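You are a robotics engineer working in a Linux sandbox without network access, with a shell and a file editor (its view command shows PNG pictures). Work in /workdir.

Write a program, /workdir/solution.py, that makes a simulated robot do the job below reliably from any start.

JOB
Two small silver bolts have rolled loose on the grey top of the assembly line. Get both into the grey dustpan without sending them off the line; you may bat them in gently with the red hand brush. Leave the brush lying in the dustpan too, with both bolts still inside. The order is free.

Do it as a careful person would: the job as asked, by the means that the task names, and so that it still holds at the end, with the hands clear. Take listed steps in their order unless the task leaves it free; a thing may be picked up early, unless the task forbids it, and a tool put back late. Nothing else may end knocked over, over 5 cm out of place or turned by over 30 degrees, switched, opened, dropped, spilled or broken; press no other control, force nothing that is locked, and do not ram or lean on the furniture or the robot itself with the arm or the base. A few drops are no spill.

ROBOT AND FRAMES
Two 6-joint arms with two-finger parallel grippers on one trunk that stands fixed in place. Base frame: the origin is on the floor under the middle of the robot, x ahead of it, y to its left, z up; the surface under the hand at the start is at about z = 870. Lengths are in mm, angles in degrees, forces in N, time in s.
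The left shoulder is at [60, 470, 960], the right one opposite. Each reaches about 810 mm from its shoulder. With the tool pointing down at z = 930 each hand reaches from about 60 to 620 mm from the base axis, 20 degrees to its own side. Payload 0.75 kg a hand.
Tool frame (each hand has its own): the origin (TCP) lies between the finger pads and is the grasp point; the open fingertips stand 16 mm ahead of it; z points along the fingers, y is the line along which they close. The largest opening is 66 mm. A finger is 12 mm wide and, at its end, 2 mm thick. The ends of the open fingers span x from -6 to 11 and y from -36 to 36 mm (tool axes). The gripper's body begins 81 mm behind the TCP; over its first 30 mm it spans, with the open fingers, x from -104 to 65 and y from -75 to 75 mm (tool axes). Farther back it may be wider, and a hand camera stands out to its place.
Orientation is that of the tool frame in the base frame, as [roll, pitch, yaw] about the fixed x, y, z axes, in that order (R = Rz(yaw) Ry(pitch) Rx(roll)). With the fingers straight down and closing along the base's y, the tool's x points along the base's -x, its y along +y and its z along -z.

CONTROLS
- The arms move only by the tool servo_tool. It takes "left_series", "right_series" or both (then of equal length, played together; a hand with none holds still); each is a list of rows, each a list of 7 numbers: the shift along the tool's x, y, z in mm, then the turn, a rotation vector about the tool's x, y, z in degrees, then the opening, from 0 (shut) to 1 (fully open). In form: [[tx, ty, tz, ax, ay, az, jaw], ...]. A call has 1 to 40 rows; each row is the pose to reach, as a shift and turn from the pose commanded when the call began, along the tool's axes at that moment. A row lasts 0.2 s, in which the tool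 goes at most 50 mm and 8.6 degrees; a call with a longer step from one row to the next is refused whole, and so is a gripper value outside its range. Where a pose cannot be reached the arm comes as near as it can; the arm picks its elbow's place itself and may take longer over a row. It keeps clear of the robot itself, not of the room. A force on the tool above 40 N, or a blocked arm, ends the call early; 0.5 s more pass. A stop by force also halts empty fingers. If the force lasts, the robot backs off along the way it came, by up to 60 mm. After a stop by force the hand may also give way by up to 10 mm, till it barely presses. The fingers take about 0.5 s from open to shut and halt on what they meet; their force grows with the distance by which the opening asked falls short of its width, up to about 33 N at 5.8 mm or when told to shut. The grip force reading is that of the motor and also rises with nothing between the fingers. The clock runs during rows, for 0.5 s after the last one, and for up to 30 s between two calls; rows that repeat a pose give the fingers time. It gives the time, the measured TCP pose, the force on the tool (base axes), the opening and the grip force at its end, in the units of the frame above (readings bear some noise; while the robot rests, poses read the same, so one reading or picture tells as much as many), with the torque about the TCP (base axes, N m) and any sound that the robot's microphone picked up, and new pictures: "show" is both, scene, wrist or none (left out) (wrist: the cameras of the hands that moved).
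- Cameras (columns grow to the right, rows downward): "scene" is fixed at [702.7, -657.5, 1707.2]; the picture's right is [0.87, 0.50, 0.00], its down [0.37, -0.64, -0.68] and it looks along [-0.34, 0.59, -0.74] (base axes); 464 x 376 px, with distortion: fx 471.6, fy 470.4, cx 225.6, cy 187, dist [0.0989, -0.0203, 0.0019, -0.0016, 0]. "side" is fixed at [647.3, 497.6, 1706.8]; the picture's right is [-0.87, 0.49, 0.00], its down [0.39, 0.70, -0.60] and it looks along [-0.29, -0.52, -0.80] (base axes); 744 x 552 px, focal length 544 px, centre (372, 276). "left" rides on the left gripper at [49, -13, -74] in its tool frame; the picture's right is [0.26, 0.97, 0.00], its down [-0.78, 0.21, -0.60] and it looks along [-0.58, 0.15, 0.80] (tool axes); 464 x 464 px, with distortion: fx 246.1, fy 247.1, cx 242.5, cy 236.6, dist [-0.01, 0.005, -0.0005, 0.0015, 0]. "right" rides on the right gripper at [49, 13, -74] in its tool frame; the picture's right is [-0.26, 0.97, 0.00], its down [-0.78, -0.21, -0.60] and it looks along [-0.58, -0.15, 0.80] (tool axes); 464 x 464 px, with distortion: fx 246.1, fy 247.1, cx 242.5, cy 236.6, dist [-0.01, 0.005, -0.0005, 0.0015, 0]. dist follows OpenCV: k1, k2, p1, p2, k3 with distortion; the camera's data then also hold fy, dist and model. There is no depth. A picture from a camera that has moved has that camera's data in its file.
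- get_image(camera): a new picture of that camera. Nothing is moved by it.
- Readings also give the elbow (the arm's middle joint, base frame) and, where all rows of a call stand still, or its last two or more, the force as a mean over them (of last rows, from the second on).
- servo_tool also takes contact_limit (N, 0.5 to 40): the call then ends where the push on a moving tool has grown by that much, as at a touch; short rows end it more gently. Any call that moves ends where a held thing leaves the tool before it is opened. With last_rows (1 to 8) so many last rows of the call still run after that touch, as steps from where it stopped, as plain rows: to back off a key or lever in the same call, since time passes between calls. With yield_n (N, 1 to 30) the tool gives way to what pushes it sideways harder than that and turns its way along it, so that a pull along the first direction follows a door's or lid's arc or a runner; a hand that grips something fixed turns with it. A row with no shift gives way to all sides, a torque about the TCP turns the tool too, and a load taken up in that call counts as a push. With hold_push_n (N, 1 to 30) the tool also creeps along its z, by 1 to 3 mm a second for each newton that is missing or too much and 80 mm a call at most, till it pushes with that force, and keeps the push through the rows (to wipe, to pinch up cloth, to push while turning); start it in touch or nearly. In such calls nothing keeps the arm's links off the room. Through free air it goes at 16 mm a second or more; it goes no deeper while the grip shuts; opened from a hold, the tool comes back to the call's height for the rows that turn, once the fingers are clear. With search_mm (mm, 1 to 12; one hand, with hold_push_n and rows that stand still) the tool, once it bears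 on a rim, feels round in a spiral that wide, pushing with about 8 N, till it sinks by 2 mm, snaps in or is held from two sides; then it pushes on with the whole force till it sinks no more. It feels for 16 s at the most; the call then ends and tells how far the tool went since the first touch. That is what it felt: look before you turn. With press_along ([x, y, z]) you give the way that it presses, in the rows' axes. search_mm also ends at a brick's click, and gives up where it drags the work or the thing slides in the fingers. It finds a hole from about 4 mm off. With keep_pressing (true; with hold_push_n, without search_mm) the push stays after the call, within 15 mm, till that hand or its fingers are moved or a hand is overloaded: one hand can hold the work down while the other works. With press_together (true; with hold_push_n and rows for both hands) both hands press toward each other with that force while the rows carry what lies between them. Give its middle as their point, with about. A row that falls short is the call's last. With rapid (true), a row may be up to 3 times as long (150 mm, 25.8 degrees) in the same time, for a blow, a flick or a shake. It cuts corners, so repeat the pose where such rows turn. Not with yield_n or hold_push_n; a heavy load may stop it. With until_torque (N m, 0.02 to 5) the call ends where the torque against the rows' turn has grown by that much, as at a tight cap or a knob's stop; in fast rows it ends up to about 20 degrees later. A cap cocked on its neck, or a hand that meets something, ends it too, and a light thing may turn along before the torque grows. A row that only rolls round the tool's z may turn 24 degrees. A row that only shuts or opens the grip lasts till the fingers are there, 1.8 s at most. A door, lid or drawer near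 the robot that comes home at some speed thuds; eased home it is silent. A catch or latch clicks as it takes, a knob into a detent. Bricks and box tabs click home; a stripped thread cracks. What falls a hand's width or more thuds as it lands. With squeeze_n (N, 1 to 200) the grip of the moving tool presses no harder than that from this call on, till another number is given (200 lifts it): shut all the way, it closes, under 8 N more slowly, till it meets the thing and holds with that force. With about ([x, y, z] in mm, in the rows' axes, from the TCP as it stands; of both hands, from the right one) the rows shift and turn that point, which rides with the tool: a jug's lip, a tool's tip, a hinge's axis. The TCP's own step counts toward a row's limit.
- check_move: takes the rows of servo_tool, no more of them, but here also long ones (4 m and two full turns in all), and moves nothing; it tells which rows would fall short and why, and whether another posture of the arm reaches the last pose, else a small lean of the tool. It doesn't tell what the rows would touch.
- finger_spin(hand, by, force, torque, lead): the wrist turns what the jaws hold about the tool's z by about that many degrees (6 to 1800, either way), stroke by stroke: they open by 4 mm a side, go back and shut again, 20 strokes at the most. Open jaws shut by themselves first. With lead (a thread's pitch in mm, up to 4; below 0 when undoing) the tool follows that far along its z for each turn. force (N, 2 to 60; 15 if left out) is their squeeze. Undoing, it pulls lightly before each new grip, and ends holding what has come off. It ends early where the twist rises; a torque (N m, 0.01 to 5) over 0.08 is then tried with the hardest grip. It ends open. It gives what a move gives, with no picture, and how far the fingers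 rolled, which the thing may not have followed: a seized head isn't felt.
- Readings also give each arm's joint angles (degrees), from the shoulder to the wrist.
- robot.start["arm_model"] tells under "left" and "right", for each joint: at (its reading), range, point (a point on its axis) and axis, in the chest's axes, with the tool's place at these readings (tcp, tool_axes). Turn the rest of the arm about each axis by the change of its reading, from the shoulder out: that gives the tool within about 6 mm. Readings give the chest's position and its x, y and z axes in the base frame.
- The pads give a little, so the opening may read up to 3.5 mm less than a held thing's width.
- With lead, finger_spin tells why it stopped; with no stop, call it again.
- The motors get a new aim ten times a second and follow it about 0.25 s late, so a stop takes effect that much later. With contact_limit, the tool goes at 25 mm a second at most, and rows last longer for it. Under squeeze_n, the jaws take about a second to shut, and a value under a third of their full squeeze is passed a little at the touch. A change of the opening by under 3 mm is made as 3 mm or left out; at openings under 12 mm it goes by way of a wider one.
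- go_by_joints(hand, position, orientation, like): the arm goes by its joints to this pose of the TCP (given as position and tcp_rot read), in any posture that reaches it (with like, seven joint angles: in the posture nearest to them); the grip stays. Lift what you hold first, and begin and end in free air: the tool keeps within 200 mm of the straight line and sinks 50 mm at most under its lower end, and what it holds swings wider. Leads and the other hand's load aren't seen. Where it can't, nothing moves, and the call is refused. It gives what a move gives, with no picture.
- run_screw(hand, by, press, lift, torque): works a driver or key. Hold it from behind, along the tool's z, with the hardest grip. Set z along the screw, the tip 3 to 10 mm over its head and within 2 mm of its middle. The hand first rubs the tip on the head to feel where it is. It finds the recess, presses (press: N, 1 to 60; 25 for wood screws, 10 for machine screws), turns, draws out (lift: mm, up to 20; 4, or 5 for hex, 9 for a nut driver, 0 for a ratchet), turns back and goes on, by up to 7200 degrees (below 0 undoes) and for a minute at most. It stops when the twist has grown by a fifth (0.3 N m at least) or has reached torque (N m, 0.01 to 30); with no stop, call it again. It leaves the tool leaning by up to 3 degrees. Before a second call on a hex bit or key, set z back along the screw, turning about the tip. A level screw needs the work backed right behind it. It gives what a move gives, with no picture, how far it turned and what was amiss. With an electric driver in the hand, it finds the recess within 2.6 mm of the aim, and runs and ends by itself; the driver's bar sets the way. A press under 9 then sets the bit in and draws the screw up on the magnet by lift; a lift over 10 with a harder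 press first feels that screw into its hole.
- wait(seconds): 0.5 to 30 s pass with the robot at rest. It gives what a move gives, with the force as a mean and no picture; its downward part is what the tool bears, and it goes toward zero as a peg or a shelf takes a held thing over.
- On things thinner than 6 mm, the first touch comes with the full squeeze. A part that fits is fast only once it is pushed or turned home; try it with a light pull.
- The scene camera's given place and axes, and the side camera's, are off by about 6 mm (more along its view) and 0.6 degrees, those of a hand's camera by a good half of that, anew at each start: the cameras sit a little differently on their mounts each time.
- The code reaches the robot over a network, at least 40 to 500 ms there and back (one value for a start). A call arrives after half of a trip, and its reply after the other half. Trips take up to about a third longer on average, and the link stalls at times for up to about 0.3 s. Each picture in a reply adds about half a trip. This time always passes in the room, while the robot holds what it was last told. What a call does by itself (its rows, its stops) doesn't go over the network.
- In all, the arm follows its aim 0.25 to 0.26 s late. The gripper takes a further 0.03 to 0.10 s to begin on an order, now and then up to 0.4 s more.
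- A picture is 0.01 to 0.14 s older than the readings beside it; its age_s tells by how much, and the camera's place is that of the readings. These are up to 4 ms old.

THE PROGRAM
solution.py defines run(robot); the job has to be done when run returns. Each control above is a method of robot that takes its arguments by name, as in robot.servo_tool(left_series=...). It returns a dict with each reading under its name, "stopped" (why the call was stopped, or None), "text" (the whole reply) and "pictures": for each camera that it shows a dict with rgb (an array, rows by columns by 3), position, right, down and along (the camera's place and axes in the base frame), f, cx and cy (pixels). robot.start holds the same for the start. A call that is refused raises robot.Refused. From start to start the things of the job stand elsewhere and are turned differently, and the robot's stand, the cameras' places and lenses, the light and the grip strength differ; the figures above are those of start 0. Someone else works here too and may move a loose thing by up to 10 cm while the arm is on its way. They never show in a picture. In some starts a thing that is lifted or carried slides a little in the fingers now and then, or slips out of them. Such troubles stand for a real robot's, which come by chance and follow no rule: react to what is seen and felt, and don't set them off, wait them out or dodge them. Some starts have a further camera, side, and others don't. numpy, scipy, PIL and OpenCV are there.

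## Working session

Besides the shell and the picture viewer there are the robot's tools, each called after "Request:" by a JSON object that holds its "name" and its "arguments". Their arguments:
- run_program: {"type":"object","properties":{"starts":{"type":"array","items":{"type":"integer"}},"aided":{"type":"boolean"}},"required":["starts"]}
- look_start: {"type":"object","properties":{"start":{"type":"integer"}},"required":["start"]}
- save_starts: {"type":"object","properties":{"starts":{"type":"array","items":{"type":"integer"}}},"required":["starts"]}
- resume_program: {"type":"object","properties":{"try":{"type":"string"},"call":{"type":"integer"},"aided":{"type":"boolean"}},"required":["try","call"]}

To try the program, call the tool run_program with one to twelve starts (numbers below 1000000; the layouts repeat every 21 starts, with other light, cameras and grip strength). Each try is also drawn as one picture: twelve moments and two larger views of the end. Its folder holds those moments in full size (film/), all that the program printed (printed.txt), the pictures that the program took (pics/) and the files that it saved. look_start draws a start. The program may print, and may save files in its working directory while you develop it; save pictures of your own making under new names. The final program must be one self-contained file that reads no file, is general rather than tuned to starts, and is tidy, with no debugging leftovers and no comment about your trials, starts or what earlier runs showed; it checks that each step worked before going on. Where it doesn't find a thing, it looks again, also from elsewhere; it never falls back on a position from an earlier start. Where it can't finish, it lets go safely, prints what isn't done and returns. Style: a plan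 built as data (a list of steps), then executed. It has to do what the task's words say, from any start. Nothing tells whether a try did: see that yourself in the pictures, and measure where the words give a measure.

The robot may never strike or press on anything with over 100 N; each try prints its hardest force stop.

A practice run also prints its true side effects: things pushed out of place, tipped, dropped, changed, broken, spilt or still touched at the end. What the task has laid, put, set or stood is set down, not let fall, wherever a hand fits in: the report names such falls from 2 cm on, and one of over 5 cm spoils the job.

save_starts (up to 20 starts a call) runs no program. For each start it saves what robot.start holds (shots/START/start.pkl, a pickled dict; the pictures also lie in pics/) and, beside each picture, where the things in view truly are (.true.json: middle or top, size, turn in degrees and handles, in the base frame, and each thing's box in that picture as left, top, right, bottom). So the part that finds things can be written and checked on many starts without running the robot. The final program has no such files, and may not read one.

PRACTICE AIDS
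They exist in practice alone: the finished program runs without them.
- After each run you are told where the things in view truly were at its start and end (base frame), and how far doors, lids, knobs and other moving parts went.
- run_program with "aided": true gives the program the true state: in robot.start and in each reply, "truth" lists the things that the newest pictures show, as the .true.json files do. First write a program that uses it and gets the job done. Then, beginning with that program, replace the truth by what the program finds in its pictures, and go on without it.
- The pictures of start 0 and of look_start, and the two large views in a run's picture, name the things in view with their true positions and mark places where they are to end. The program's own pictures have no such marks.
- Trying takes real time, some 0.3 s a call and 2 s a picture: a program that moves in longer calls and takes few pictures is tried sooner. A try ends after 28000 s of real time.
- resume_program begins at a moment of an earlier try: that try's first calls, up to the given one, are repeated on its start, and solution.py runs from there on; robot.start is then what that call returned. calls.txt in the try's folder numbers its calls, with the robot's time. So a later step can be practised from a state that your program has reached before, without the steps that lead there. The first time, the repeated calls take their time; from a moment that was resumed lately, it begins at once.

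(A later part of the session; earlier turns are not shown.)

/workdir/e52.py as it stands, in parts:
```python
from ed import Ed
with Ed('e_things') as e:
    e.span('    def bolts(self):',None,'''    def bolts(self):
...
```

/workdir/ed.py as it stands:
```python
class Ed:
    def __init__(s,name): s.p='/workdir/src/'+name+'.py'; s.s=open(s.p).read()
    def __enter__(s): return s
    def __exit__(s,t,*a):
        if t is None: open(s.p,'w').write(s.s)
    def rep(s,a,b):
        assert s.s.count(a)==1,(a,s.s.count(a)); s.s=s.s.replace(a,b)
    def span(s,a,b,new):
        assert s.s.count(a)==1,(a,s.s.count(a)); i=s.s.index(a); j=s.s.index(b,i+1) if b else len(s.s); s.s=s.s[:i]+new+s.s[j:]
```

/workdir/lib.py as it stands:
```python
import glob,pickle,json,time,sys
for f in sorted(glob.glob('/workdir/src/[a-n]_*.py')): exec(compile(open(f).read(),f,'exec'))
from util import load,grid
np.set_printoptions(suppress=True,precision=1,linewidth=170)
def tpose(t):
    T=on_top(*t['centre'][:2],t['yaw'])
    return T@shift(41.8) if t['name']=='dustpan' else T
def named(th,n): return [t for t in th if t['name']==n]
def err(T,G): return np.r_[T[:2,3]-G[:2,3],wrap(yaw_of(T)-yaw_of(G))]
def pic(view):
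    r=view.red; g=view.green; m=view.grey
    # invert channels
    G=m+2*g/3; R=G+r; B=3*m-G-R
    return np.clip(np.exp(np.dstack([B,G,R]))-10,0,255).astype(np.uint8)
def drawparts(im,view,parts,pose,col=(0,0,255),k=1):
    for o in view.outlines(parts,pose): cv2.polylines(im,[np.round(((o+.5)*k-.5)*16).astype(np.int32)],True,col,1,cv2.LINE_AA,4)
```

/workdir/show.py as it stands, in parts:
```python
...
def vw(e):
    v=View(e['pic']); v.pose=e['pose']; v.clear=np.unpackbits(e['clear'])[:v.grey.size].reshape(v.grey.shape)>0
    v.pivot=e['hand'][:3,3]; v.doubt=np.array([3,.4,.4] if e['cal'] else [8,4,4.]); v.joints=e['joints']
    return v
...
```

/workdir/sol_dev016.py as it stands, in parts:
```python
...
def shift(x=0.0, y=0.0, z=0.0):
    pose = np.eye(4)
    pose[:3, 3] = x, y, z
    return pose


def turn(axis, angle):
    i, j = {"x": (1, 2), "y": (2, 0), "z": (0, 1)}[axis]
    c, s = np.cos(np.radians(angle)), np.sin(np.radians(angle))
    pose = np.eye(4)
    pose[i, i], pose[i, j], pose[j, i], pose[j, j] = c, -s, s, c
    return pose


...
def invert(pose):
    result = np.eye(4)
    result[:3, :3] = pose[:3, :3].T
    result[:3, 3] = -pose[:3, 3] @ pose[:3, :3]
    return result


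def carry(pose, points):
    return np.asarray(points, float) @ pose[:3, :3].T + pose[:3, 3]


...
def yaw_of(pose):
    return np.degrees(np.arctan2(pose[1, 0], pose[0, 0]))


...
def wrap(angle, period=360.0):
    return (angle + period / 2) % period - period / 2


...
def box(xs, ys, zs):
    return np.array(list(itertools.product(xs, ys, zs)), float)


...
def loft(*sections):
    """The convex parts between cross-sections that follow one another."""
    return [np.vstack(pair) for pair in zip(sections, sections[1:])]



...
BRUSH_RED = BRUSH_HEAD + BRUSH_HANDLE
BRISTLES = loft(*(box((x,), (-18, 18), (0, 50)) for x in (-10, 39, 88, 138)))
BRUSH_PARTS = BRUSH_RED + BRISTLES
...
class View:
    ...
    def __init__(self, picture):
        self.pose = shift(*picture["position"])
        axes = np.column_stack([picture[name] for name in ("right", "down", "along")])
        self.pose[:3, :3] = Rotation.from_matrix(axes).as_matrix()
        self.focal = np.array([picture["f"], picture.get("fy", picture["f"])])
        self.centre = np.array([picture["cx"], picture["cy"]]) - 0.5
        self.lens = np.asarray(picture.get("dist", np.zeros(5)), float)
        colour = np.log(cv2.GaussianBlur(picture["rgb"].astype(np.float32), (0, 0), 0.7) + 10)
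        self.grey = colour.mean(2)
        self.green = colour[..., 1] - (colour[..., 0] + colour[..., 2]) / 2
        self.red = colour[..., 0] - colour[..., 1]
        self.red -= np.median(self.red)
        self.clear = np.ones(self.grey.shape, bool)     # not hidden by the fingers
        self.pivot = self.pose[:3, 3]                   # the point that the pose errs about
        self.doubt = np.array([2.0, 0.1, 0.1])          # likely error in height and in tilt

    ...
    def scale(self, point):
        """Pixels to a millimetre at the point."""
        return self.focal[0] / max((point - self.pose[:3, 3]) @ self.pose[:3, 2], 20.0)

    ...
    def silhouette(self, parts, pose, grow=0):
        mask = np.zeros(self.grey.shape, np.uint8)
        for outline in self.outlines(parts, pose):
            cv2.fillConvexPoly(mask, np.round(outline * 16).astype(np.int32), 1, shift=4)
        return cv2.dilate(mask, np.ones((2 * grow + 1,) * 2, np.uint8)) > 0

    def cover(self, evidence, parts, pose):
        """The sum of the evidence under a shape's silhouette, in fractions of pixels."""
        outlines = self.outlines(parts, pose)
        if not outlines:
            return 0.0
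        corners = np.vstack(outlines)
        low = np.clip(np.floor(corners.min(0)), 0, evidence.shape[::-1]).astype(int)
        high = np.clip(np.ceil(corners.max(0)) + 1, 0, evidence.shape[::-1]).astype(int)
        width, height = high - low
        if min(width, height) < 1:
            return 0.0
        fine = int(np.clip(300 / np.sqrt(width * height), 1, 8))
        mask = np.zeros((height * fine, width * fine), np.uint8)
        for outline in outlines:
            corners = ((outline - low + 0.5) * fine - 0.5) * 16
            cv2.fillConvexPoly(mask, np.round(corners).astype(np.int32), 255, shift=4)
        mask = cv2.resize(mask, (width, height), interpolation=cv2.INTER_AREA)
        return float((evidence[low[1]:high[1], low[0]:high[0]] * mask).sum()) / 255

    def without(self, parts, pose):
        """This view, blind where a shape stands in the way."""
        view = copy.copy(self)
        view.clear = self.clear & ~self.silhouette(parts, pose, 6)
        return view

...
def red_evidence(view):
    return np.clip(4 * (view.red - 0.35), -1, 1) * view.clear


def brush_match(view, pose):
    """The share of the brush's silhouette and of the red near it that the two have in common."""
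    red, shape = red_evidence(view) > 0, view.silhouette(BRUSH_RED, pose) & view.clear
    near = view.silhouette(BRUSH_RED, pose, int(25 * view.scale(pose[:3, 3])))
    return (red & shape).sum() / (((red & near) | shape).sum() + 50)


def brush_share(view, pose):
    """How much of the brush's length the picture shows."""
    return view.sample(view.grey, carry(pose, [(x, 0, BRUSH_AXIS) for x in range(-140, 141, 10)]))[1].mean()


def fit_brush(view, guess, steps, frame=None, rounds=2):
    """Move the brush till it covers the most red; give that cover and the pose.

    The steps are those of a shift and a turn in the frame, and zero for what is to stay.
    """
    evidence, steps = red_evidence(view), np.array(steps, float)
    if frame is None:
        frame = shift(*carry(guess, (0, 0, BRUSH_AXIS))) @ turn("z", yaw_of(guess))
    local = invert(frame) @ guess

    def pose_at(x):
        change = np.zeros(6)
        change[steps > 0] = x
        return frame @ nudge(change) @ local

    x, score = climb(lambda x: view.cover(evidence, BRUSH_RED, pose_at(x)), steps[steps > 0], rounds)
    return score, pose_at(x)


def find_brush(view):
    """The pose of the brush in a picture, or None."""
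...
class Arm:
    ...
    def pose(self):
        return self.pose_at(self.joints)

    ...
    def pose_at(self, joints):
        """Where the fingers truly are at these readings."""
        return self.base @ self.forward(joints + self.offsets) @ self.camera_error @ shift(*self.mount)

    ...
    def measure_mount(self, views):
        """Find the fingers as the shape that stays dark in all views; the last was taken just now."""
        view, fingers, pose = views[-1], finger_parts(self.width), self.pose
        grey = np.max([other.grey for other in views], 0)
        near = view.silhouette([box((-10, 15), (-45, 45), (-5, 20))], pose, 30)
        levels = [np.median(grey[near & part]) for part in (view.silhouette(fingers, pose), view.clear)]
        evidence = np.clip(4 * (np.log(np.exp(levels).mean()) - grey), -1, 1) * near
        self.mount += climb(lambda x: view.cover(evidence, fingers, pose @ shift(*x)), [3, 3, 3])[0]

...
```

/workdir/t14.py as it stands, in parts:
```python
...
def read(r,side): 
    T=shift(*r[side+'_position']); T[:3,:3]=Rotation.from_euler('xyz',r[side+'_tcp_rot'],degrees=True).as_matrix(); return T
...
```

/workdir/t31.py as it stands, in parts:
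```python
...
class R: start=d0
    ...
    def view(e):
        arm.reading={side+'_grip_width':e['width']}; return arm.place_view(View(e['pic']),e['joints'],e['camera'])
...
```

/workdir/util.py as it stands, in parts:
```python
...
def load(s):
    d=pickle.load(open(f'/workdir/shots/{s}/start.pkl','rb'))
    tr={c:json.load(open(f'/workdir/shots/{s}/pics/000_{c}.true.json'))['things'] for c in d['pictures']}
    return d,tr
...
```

Request:
{"name": "resume_program", "arguments": {"try": "016_start6", "call": 113, "aided": true}}

```text
start 6: the program ran to its end; ended at 290 s after 6 calls; force stops 0; side effects: bench brush is still touched; picture: runs/019_start6/film.png
truly, at the start (base frame, mm): terminal bolt middle [611.0, 214.0, 875.0], turned -136.0 degrees; dustpan middle [602.0, 50.0, 902.0], turned 0.0 degrees; terminal bolt middle [732.0, 238.0, 875.0], turned -147.0 degrees; hand brush middle [727.0, -170.0, 909.0], turned 158.0 degrees
truly, at the end (base frame, mm): terminal bolt middle [650.0, 94.0, 879.0], turned -108.0 degrees; dustpan middle [602.0, 50.0, 902.0], turned 0.0 degrees; terminal bolt middle [620.0, 121.0, 879.0], turned -177.0 degrees; hand brush middle [672.0, -222.0, 1104.0], turned 157.0 degrees; wired breaker chassis middle [664.0, -518.0, 915.0], turned -91.0 degrees
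hold 275.6 [561.4, -177.8, 1122.3] w 35.5 32.9 ([672.0, -223.0, 1104.0], 157.0, 2) None
hold 277.3 [561.4, -177.7, 1122.4] w 35.5 33.3 ([672.0, -223.0, 1104.0], 157.0, 2) None
hold 279.5 [561.3, -177.7, 1122.6] w 35.5 33.0 ([672.0, -223.0, 1104.0], 157.0, 2) None
hold 282.4 [561.6, -177.7, 1122.9] w 35.5 32.6 ([672.0, -222.0, 1104.0], 157.0, 2) None
hold 285.9 [561.5, -177.6, 1123.1] w 35.5 33.3 ([672.0, -222.0, 1104.0], 157.0, 2) None
hold 290.0 [561.5, -177.5, 1123.3] w 35.5 32.9 ([672.0, -222.0, 1104.0], 157.0, 2) None
```

```bash
cd /workdir && cp -r src src_016 && cat > e60.py <<'E'
from ed import Ed
with Ed('c_view') as e:
    e.rep("""        self.red -= np.median(self.red)
""","""        self.red -= np.median(self.red)
        yellow = colour[..., 1] - colour[..., 2]
        self.straw = cv2.GaussianBlur(np.minimum(yellow - np.median(yellow), 2 * self.red + 0.1), (0, 0), 1.2)
""")
    e.span("    def cover(self","    def without(",'''    def cover(self, layers, pose):
        """The evidence under a shape, to fractions of pixels. Each (parts, evidence) layer hides those before it."""
        outlines = [(index, outline) for index, (parts, _) in enumerate(layers) for outline in self.outlines(parts, pose)]
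        if not outlines:
            return 0.0
        corners = np.vstack([outline for _, outline in outlines])
        low = np.clip(np.floor(corners.min(0)), 0, self.grey.shape[::-1]).astype(int)
        high = np.clip(np.ceil(corners.max(0)) + 1, 0, self.grey.shape[::-1]).astype(int)
        width, height = high - low
        if min(width, height) < 1:
            return 0.0
        fine = int(np.clip(300 / np.sqrt(width * height), 1, 8))
        masks = np.zeros((len(layers), height * fine, width * fine), np.uint8)
        for index, outline in outlines:
            corners = np.round(((outline - low + 0.5) * fine - 0.5) * 16).astype(np.int32)
            for under in range(index + 1):
                cv2.fillConvexPoly(masks[under], corners, 255 * (under == index), shift=4)
        window = np.s_[low[1]:high[1], low[0]:high[0]]
        return sum(float((evidence[window] * cv2.resize(mask, (width, height), interpolation=cv2.INTER_AREA)).sum())
                   for mask, (_, evidence) in zip(masks, layers)) / 255

''')
with Ed('e_things') as e:
    e.span("def brush_match(","def brush_share(",'''def bristles_in_front(view, pose):
    return carry(invert(pose), view.pose[:3, 3])[2] < BRISTLE_LENGTH


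def brush_match(view, pose):
    """The share of the red parts' silhouette and of the red near it that the two have in common."""
    clear = view.clear & ~view.silhouette(BRISTLES, pose) if bristles_in_front(view, pose) else view.clear
    red, shape = (red_evidence(view) > 0) & clear, view.silhouette(BRUSH_RED, pose) & clear
    near = view.silhouette(BRUSH_RED, pose, int(25 * view.scale(pose[:3, 3])))
    return (red & shape).sum() / (((red & near) | shape).sum() + 50)


''')
    e.rep("Move the brush till it covers the most red; give that cover and the pose.","Move the brush till it best covers its colours; give that cover and the pose.")
    e.rep("""    evidence, steps = red_evidence(view), np.array(steps, float)
""","""    red, steps = red_evidence(view), np.array(steps, float)
    straw = np.minimum(np.clip(12 * (view.straw - 0.13), -0.5, 1) * view.clear, -red) / 2
    layers = [(BRISTLES, straw), (BRUSH_RED, red)][::-1 if bristles_in_front(view, guess) else 1]
""")
    e.rep("view.cover(evidence, BRUSH_RED, pose_at(x))","view.cover(layers, pose_at(x))")
with Ed('b_shapes') as e:
    e.rep("BRISTLES = loft(*(box((x,), (-18, 18), (0, 50))","BRISTLE_LENGTH = 50.0\nBRISTLES = loft(*(box((x,), (-18, 18), (0, BRISTLE_LENGTH))")
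with Ed('f_arm') as e:
    e.rep("view.cover(evidence, fingers, pose @ shift(*x))","view.cover([(fingers, evidence)], pose @ shift(*x))")
E
python3 e60.py && cat > t54.py <<'E'
from show import *
import importlib.util
old={}
for f in sorted(glob.glob('/workdir/src_016/[a-e]_*.py')): exec(open(f).read(),old)
for f in sorted(glob.glob('runs/01[456]_*/log.pkl'))[int(sys.argv[1])::2]:
    L=pickle.load(open(f,'rb')); pick=[i for i,e in enumerate(L) if e['caller'][-1] in('sight_brush','recover')][:2]+[i for i,e in enumerate(L) if e['caller'][-1]=='inspect_pan' and e['side']=='right'][:1]
    for i in pick:
        e=L[i]; b=named(e['truth'],'hand brush'); tp=[named(x['truth'],'dustpan') for x in L[i:]+L[:i][::-1] if named(x['truth'],'dustpan')]
        if not b: continue
        b=b[0]; tp=tpose(tp[0][0]); B=shift(*b['centre'])@turn('z',b['yaw']); v=vw(e)
        vo=old['View'](e['pic']); vo.pose=v.pose; vo.clear=v.clear
        def er(p):
            if p is None: return 'None'
            P=tp@invert(e['pan'])@p
            return f"{carry(invert(B),carry(P,(0,0,39))).round()} y{wrap(yaw_of(P)-b['yaw']):.0f} t{np.degrees(np.arccos(p[2,2])):.0f} m{brush_match(v,p):.2f}"
        t=time.time(); n=find_brush(v); t=time.time()-t
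        print(f[5:16],i,'tilt',b['tilt'],'old',er(old['find_brush'](vo)),'| new',er(n),f'{t:.1f}s',flush=True)
E
export OMP_NUM_THREADS=1; python3 t54.py 0 > o1.txt 2>&1 & python3 t54.py 1 > o2.txt 2>&1; wait; cat o1.txt o2.txt | sed 's/_start/./; s/\. / /g; s/  */ /g'
```

```text
014.19 5 tilt 0 old [-3 1 0.] y1 t0 m0.95 | new [-3 1 0.] y1 t0 m0.95 0.3s
014.19 18 tilt 0 old [-4 -0 0.] y1 t0 m0.95 | new [-3 -0 0.] y1 t0 m0.94 0.3s
014.19 23 tilt 0 old [ 1 -2 -3.] y1 t0 m0.97 | new [ 1 -2 -3.] y1 t0 m0.96 0.4s
014.23 5 tilt 0 old [-12 -1 0.] y0 t0 m0.95 | new [-12 -1 0.] y0 t0 m0.95 0.4s
014.23 18 tilt 0 old [-18 -2 0.] y0 t0 m0.95 | new [-17 -1 0.] y-0 t0 m0.95 0.3s
014.23 23 tilt 77 old [ -9 16 -11.] y-175 t90 m0.78 | new [-12 13 -12.] y1 t71 m0.93 0.7s
014.26 6 tilt 0 old [-9 -3 0.] y1 t0 m0.95 | new [-9 -3 0.] y1 t0 m0.95 0.4s
014.26 19 tilt 0 old [-11 -6 0.] y2 t0 m0.95 | new [-11 -6 0.] y1 t0 m0.95 0.3s
014.26 24 tilt 75 old [-18 -13 9.] y-176 t180 m0.84 | new [-18 5 -1.] y2 t116 m0.81 0.7s
014.28 6 tilt 0 old [-2 -6 0.] y-1 t0 m0.96 | new [-2 -6 0.] y-1 t0 m0.96 0.4s
014.28 19 tilt 0 old [-1 -5 0.] y-1 t0 m0.96 | new [-2 -5 0.] y-1 t0 m0.96 0.4s
014.28 24 tilt 1 old [ 0 2 -3.] y-0 t0 m0.95 | new [-0 2 -3.] y-0 t0 m0.95 0.4s
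014.30 6 tilt 0 old [-1 3 0.] y1 t0 m0.94 | new [-1 3 0.] y1 t0 m0.94 0.6s
014.30 19 tilt 0 old [-0 3 0.] y1 t0 m0.94 | new [-0 3 0.] y1 t0 m0.94 0.4s
014.30 24 tilt 0 old [ 4 1 -4.] y-0 t0 m0.96 | new [ 4 1 -4.] y-0 t0 m0.96 0.5s
014.38 6 tilt 0 old [ 1 -0 0.] y0 t0 m0.97 | new [ 1 -0 0.] y0 t0 m0.96 0.3s
014.38 19 tilt 0 old [1 2 0.] y0 t0 m0.97 | new [1 2 0.] y0 t0 m0.97 0.3s
014.38 24 tilt 0 old [-1 1 -3.] y-1 t0 m0.95 | new [-1 1 -3.] y-1 t0 m0.95 0.4s
015.23 5 tilt 0 old [-7 -1 0.] y0 t0 m0.95 | new [-8 -1 0.] y0 t0 m0.95 0.4s
015.23 18 tilt 0 old [-16 -4 0.] y-0 t0 m0.95 | new [-16 -4 0.] y0 t0 m0.96 0.4s
015.23 23 tilt 90 old [-14 10 3.] y0 t109 m0.87 | new [-17 10 -2.] y0 t109 m0.87 0.7s
015.27 7 tilt 0 old [-4 -2 0.] y0 t0 m0.95 | new [-4 -2 0.] y0 t0 m0.95 0.3s
015.27 24 tilt 0 old [-4 -2 0.] y0 t0 m0.95 | new [-4 -2 0.] y0 t0 m0.95 1.1s
015.27 33 tilt 0 old [-3 3 -4.] y-1 t0 m0.96 | new [-3 3 -4.] y-1 t0 m0.96 0.4s
016.17 6 tilt 0 old [-0 0 0.] y-0 t0 m0.96 | new [-1 0 0.] y0 t0 m0.96 0.4s
016.17 19 tilt 0 old [-1 2 0.] y-0 t0 m0.97 | new [-2 3 0.] y-0 t0 m0.97 0.5s
016.17 24 tilt 1 old [-1 1 -3.] y0 t0 m0.95 | new [-1 1 -3.] y0 t0 m0.95 0.5s
016.23 5 tilt 0 old [-8 -1 0.] y0 t0 m0.96 | new [-8 -1 0.] y0 t0 m0.96 0.4s
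016.23 18 tilt 0 old [-13 -3 0.] y-0 t0 m0.96 | new [-13 -3 0.] y-0 t0 m0.96 0.4s
016.23 23 tilt 1 old [-2 9 -4.] y-1 t0 m0.97 | new [-2 8 -4.] y-1 t0 m0.97 0.5s
016.26 6 tilt 0 old [-23 -6 0.] y1 t0 m0.94 | new [-24 -6 0.] y1 t0 m0.94 0.4s
016.26 19 tilt 0 old [-25 -8 0.] y2 t0 m0.94 | new [-25 -8 0.] y1 t0 m0.94 0.3s
016.26 24 tilt 0 old [ 3 5 -4.] y1 t0 m0.95 | new [ 3 5 -4.] y1 t0 m0.94 0.4s
016.29 5 tilt 0 old [-18 19 0.] y1 t0 m0.95 | new [-18 19 0.] y2 t0 m0.94 0.4s
016.29 41 tilt 0 old [-19 18 0.] y2 t0 m0.94 | new [-19 18 0.] y2 t0 m0.94 0.4s
016.38 6 tilt 0 old [ 1 -0 0.] y0 t0 m0.97 | new [1 0 0.] y0 t0 m0.97 0.4s
016.38 19 tilt 0 old [2 1 0.] y0 t0 m0.97 | new [2 1 0.] y0 t0 m0.97 0.4s
016.38 24 tilt 1 old [-1 -0 -3.] y0 t0 m0.95 | new [-1 0 -3.] y-0 t0 m0.94 0.5s
016.6/ 5 tilt 0 old [-4 3 0.] y1 t0 m0.95 | new [-4 3 0.] y1 t0 m0.95 0.3s
016.6/ 18 tilt 0 old [-6 5 0.] y0 t0 m0.95 | new [-6 5 0.] y0 t0 m0.94 0.3s
014.21 6 tilt 0 old [-1 7 0.] y-0 t0 m0.95 | new [-2 7 0.] y0 t0 m0.95 0.3s
014.21 19 tilt 0 old [1 4 0.] y0 t0 m0.95 | new [1 5 0.] y0 t0 m0.95 0.3s
014.21 24 tilt 1 old [ 2 0 -3.] y-1 t0 m0.97 | new [ 1 0 -3.] y-1 t0 m0.97 0.4s
014.24 18 tilt 0 old [13 3 0.] y-1 t0 m0.97 | new [15 3 0.] y-1 t0 m0.97 0.5s
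014.24 31 tilt 0 old [ 8 -2 0.] y-0 t0 m0.96 | new [ 7 -2 0.] y-0 t0 m0.96 0.4s
014.24 36 tilt 0 old [-1 1 -4.] y-0 t0 m0.97 | new [-1 0 -4.] y-0 t0 m0.97 0.4s
014.27 7 tilt 0 old [-4 -1 0.] y0 t0 m0.95 | new [-5 -1 0.] y0 t0 m0.95 0.4s
014.27 20 tilt 0 old [-6 -2 0.] y0 t0 m0.95 | new [-6 -2 0.] y0 t0 m0.95 0.3s
014.27 25 tilt 88 old [-34 -6 -10.] y-2 t80 m0.89 | new [-37 -6 -4.] y-3 t90 m0.80 0.7s
014.29 5 tilt 0 old [-2 5 0.] y-0 t0 m0.93 | new [-2 6 0.] y0 t0 m0.93 0.7s
014.29 18 tilt 0 old [-0 5 0.] y0 t0 m0.93 | new [-0 5 0.] y0 t0 m0.93 0.4s
014.29 23 tilt 0 old [ 7 -2 -3.] y1 t0 m0.95 | new [ 7 -1 -3.] y1 t0 m0.94 0.4s
014.34 6 tilt 0 old [-3 1 0.] y-1 t0 m0.94 | new [-3 0 0.] y-1 t0 m0.94 0.4s
014.34 20 tilt 0 old [-3 0 0.] y-1 t0 m0.94 | new [-2 0 0.] y-1 t0 m0.94 0.5s
014.34 25 tilt 1 old [ 0 3 -3.] y-1 t0 m0.95 | new [-1 3 -3.] y-1 t0 m0.95 0.4s
014.39 5 tilt 0 old [ 5 -4 0.] y-0 t0 m0.96 | new [ 5 -4 0.] y-0 t0 m0.96 0.3s
014.39 19 tilt 0 old [ 6 -4 0.] y-0 t0 m0.95 | new [ 5 -4 0.] y-0 t0 m0.96 0.3s
014.39 25 tilt 0 old [ 1 -1 -4.] y0 t0 m0.96 | new [ 0 -1 -4.] y0 t0 m0.96 0.4s
015.26 6 tilt 0 old [-24 -8 0.] y1 t0 m0.95 | new [-24 -8 0.] y1 t0 m0.94 0.4s
015.26 19 tilt 0 old [-27 -9 0.] y1 t0 m0.95 | new [-27 -9 0.] y1 t0 m0.95 0.4s
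015.26 24 tilt 0 old [ 4 5 -4.] y0 t0 m0.94 | new [ 3 5 -4.] y0 t0 m0.94 0.4s
016.13 6 tilt 0 old [ 2 -3 0.] y-0 t0 m0.94 | new [ 2 -3 0.] y-0 t0 m0.94 0.4s
016.13 19 tilt 0 old [ 5 -4 0.] y0 t0 m0.93 | new [ 5 -4 0.] y0 t0 m0.94 0.4s
016.13 24 tilt 0 old [ 1 -2 -3.] y-0 t0 m0.96 | new [ 1 -2 -3.] y-1 t0 m0.96 0.5s
016.2/ 5 tilt 0 old [-6 -2 0.] y0 t0 m0.96 | new [-6 -2 0.] y1 t0 m0.96 0.3s
016.2/ 18 tilt 0 old [-9 -3 0.] y-0 t0 m0.96 | new [-9 -2 0.] y-0 t0 m0.96 0.3s
016.2/ 23 tilt 1 old [-3 6 -4.] y-1 t0 m0.96 | new [-4 6 -4.] y-1 t0 m0.96 0.4s
016.24 5 tilt 0 old [2 1 0.] y-0 t0 m0.97 | new [2 1 0.] y-0 t0 m0.97 0.4s
016.24 6 tilt 0 old [-1 -3 0.] y-0 t0 m0.95 | new [-2 -3 0.] y-0 t0 m0.95 0.4s
016.24 25 tilt 177 old None | new None 1.0s
016.27 5 tilt 0 old [-4 -1 0.] y0 t0 m0.95 | new [-5 -1 0.] y0 t0 m0.95 0.3s
016.27 44 tilt 0 old [-9 1 0.] y0 t0 m0.95 | new [-9 1 0.] y0 t0 m0.95 0.4s
016.3/ 5 tilt 0 old [8 4 0.] y-1 t0 m0.96 | new [8 4 0.] y-1 t0 m0.96 0.4s
016.3/ 6 tilt 0 old [ 1 -3 0.] y-1 t0 m0.95 | new [ 1 -3 0.] y-1 t0 m0.95 0.4s
016.3/ 24 tilt 1 old [-2 2 -4.] y-0 t0 m0.96 | new [-2 2 -4.] y-0 t0 m0.96 0.4s
016.39 5 tilt 0 old [ 6 -4 0.] y-0 t0 m0.96 | new [ 5 -4 0.] y-0 t0 m0.96 0.4s
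016.39 19 tilt 0 old [ 8 -9 0.] y0 t0 m0.96 | new [ 8 -9 0.] y0 t0 m0.96 0.3s
016.39 25 tilt 1 old [ 1 -5 -4.] y0 t0 m0.96 | new [ 0 -5 -4.] y-0 t0 m0.96 0.4s
```

```bash
cd /workdir && cat build.sh && wc -l src/*.py && cat src/a_geom.py src/b_shapes.py
```

```text
#!/bin/bash
cd /workdir; cat src/[a-n]_*.py > solution.py
[ "$1" = dev ] && cat src/z_dev.py >> solution.py
python3 -c "exec(open('solution.py').read())" && wc -l solution.py
  106 src/a_geom.py
   80 src/b_shapes.py
  121 src/c_view.py
  136 src/d_pan.py
  121 src/e_things.py
  263 src/f_arm.py
  124 src/g_scene.py
  147 src/h_plans.py
  451 src/i_job.py
   24 src/x1.py
   27 src/x2.py
   23 src/x3.py
    6 src/x4.py
   21 src/x5.py
   48 src/xbase.py
   98 src/z_dev.py
 1796 total
"""Put the two loose bolts, then the hand brush, into the dustpan.

Each arm first measures its own joint offsets by looking at the dustpan. The
left hand picks the bolts up and sets them on the pan's floor; the right hand
lays the brush beside them. Lengths are in mm, angles in degrees, and poses are
4 x 4 matrices in the base frame.
"""
import contextlib
import copy
import functools
import itertools
from collections import namedtuple

import cv2
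import numpy as np
from scipy import ndimage
from scipy.optimize import least_squares, minimize
from scipy.spatial.transform import Rotation

TOP = 870.0     # height of the line's top
OPEN = 66.0     # widest opening of a gripper


class Setback(Exception):
    """A step did not work; it may be tried again after a new look."""


# ---------------------------------------------------------------- geometry

def shift(x=0.0, y=0.0, z=0.0):
    pose = np.eye(4)
    pose[:3, 3] = x, y, z
    return pose


def turn(axis, angle):
    i, j = {"x": (1, 2), "y": (2, 0), "z": (0, 1)}[axis]
    c, s = np.cos(np.radians(angle)), np.sin(np.radians(angle))
    pose = np.eye(4)
    pose[i, i], pose[i, j], pose[j, i], pose[j, j] = c, -s, s, c
    return pose


def nudge(change):
    """The pose made of a shift and a rotation vector."""
    pose = shift(*change[:3])
    pose[:3, :3] = cv2.Rodrigues(np.radians(np.asarray(change[3:], float)))[0]
    return pose


def change_of(pose):
    """The shift and the rotation vector of a pose."""
    return np.r_[pose[:3, 3], Rotation.from_matrix(pose[:3, :3]).as_rotvec(degrees=True)]


def invert(pose):
    result = np.eye(4)
    result[:3, :3] = pose[:3, :3].T
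    result[:3, 3] = -pose[:3, 3] @ pose[:3, :3]
    return result


def carry(pose, points):
    return np.asarray(points, float) @ pose[:3, :3].T + pose[:3, 3]


def on_top(x, y, yaw):
    return shift(x, y, TOP) @ turn("z", yaw)


def yaw_of(pose):
    return np.degrees(np.arctan2(pose[1, 0], pose[0, 0]))


def apart(first, second):
    """The level distance between two poses."""
    return np.linalg.norm(first[:2, 3] - second[:2, 3])


def alike(first, second, distance):
    """Whether two poses on the top agree to that distance, at their origins and 200 mm from them."""
    return apart(first, second) < distance and np.radians(abs(wrap(yaw_of(first) - yaw_of(second)))) < distance / 200


def wrap(angle, period=360.0):
    return (angle + period / 2) % period - period / 2


def hand_turn(heading, lean=0.0, roll=0.0):
    """Fingers down, closing across the heading, their tips leaning toward it."""
    return turn("z", heading) @ turn("x", roll) @ turn("y", 180.0 - lean)


def box(xs, ys, zs):
    return np.array(list(itertools.product(xs, ys, zs)), float)


def ring(x, y_radius, z_radius, z, corners=10):
    angle = np.arange(corners) * 2 * np.pi / corners
    return np.c_[np.full(corners, x), y_radius * np.cos(angle), z + z_radius * np.sin(angle)]


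def loft(*sections):
    """The convex parts between cross-sections that follow one another."""
    return [np.vstack(pair) for pair in zip(sections, sections[1:])]



# ------------------------------------------------------------------ shapes
# A shape is a list of convex parts, each given by its corners.

# The dustpan's frame: origin under the middle of its floor, x toward the lip.
PAN_BACK, PAN_LIP, PAN_FRONT, PAN_SIDE = -84.0, 84.0, 129.7, 120.3
PAN_FLOOR, PAN_RIM = 3.0, 49.5
PAN_WALL_X, PAN_WALL_Z = (PAN_BACK, -32.0, 118.0), (PAN_RIM, PAN_RIM, 4.5)
PAN_BASE = box((PAN_BACK, PAN_FRONT), (-PAN_SIDE, PAN_SIDE), (PAN_FLOOR,))
PAN_WALLS = (
    loft(ring(PAN_BACK, 12, 12, 43), ring(-150, 12, 12, 48), ring(-213, 11, 11, 53))
    + [box((PAN_BACK - 2, PAN_BACK + 1), (-PAN_SIDE, PAN_SIDE), (0, PAN_RIM)),
       box((PAN_BACK, PAN_BACK + 15), (-PAN_SIDE, PAN_SIDE), (PAN_RIM - 3, PAN_RIM))]
    + [part for side in (-1, 1) for part in loft(*(
        box((x,), (side * 118, side * 122), (0, np.interp(x, PAN_WALL_X, PAN_WALL_Z)))
        for x in (PAN_BACK, -32, -2, 28, 58, 88, 118, PAN_FRONT)))])


def pan_edges():
    """Points along the dustpan's edges, the edges' directions, and which edges bound the dark lip."""
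    lines = [((PAN_FRONT, -PAN_SIDE, 1), (PAN_FRONT, PAN_SIDE, 1)),
             ((PAN_LIP, 117, 5), (PAN_LIP, -117, 5)),
             ((PAN_BACK, -PAN_SIDE, PAN_FLOOR), (PAN_BACK, PAN_SIDE, PAN_FLOOR))]
    for y in (-PAN_SIDE, PAN_SIDE):
        rim = [(x, y, z) for x, z in zip(PAN_WALL_X, PAN_WALL_Z)]
        foot = (PAN_BACK, y, PAN_FLOOR)
        lines += [(rim[0], rim[1]), (rim[1], rim[2]), (rim[0], (PAN_BACK, y / 6, PAN_RIM)),
                  (foot, rim[0]), (foot, (PAN_LIP, y, PAN_FLOOR))]
    points, directions, on_lip = [], [], []
    for index, (start, end) in enumerate(np.array(lines, float)):
        length = np.linalg.norm(end - start)
        count = int(length / 13)
        points += [start + (end - start) * (k + 0.5) / count for k in range(count)]
        directions += [(end - start) / length] * count
        on_lip += [index < 2] * count
    return np.array(points), np.array(directions), np.array(on_lip)


PAN_EDGE_POINTS, PAN_EDGE_DIRECTIONS, PAN_EDGE_ON_LIP = pan_edges()

# The brush's frame: origin under its middle, x toward the head, bristles down.
BRUSH_HEAD = loft(*(box((x,), (-y, y), (51, 61)) for x, y in ((-17, 17), (25, 17), (67, 17), (109, 17), (142, 12))))
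BRUSH_HANDLE = loft(*(ring(x, radius, radius, 61.7 - x / 21) for x, radius in
                      ((5, 12), (-30, 12), (-65, 11.5), (-100, 11), (-132, 11), (-142, 4))))
BRUSH_RED = BRUSH_HEAD + BRUSH_HANDLE
BRISTLE_LENGTH = 50.0
BRISTLES = loft(*(box((x,), (-18, 18), (0, BRISTLE_LENGTH)) for x in (-10, 39, 88, 138)))
BRUSH_PARTS = BRUSH_RED + BRISTLES
BRUSH_AXIS = 58.0       # height of the line through head and handle
BRUSH_RESTS = [shift(z=height) @ turn("x", roll) @ shift(z=-BRUSH_AXIS)     # upright, on a side, on its back
               for roll, height in ((0, BRUSH_AXIS), (90, 18), (-90, 18), (180, 15))]

# A bolt's frame: origin under its middle, x along it.
BOLT_PARTS = [box((-16, 16), (-6, 6), (0, 12))]

# The hand, in the tool's frame.
FINGERTIP = box((-1.3, 7.7), (0,), (16,))
PALM = box((-35, 35), (-75, 75), (-111, -81))


def finger_parts(opening):
    half = opening / 2
    return [np.vstack([box((-1.3, 7.7), (side * half, side * (half + 2.6)), (16,)),
                       box((-23, 22), (side * (half + 4.5), side * (half + 34)), (-55,))])
            for side in (-1, 1)]


def body_parts(sign):
    """Palm, finger rail, wrist, the bracket on the palm and the camera; the sign is the camera's side."""
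    return [PALM, box((-25, 25), (-67, 67), (-81, -55)), box((-35, 35), (-35, 35), (-235, -111)),
            box((-104, -35), (-25, 25), (-125, -70)), box((40, 66), (2 * sign, 28 * sign), (-95, -68))]


def dots(parts, step=7.0):
    """Points spread over the parts' edges and diagonals."""
    points = np.vstack([np.linspace(a, b, int(np.linalg.norm(b - a) / step) + 2)
                        for part in parts for a, b in itertools.combinations(part, 2)])
    corners = np.vstack(parts)
    return np.vstack([corners, points[np.unique(np.round(points / step), axis=0, return_index=True)[1]]])
```

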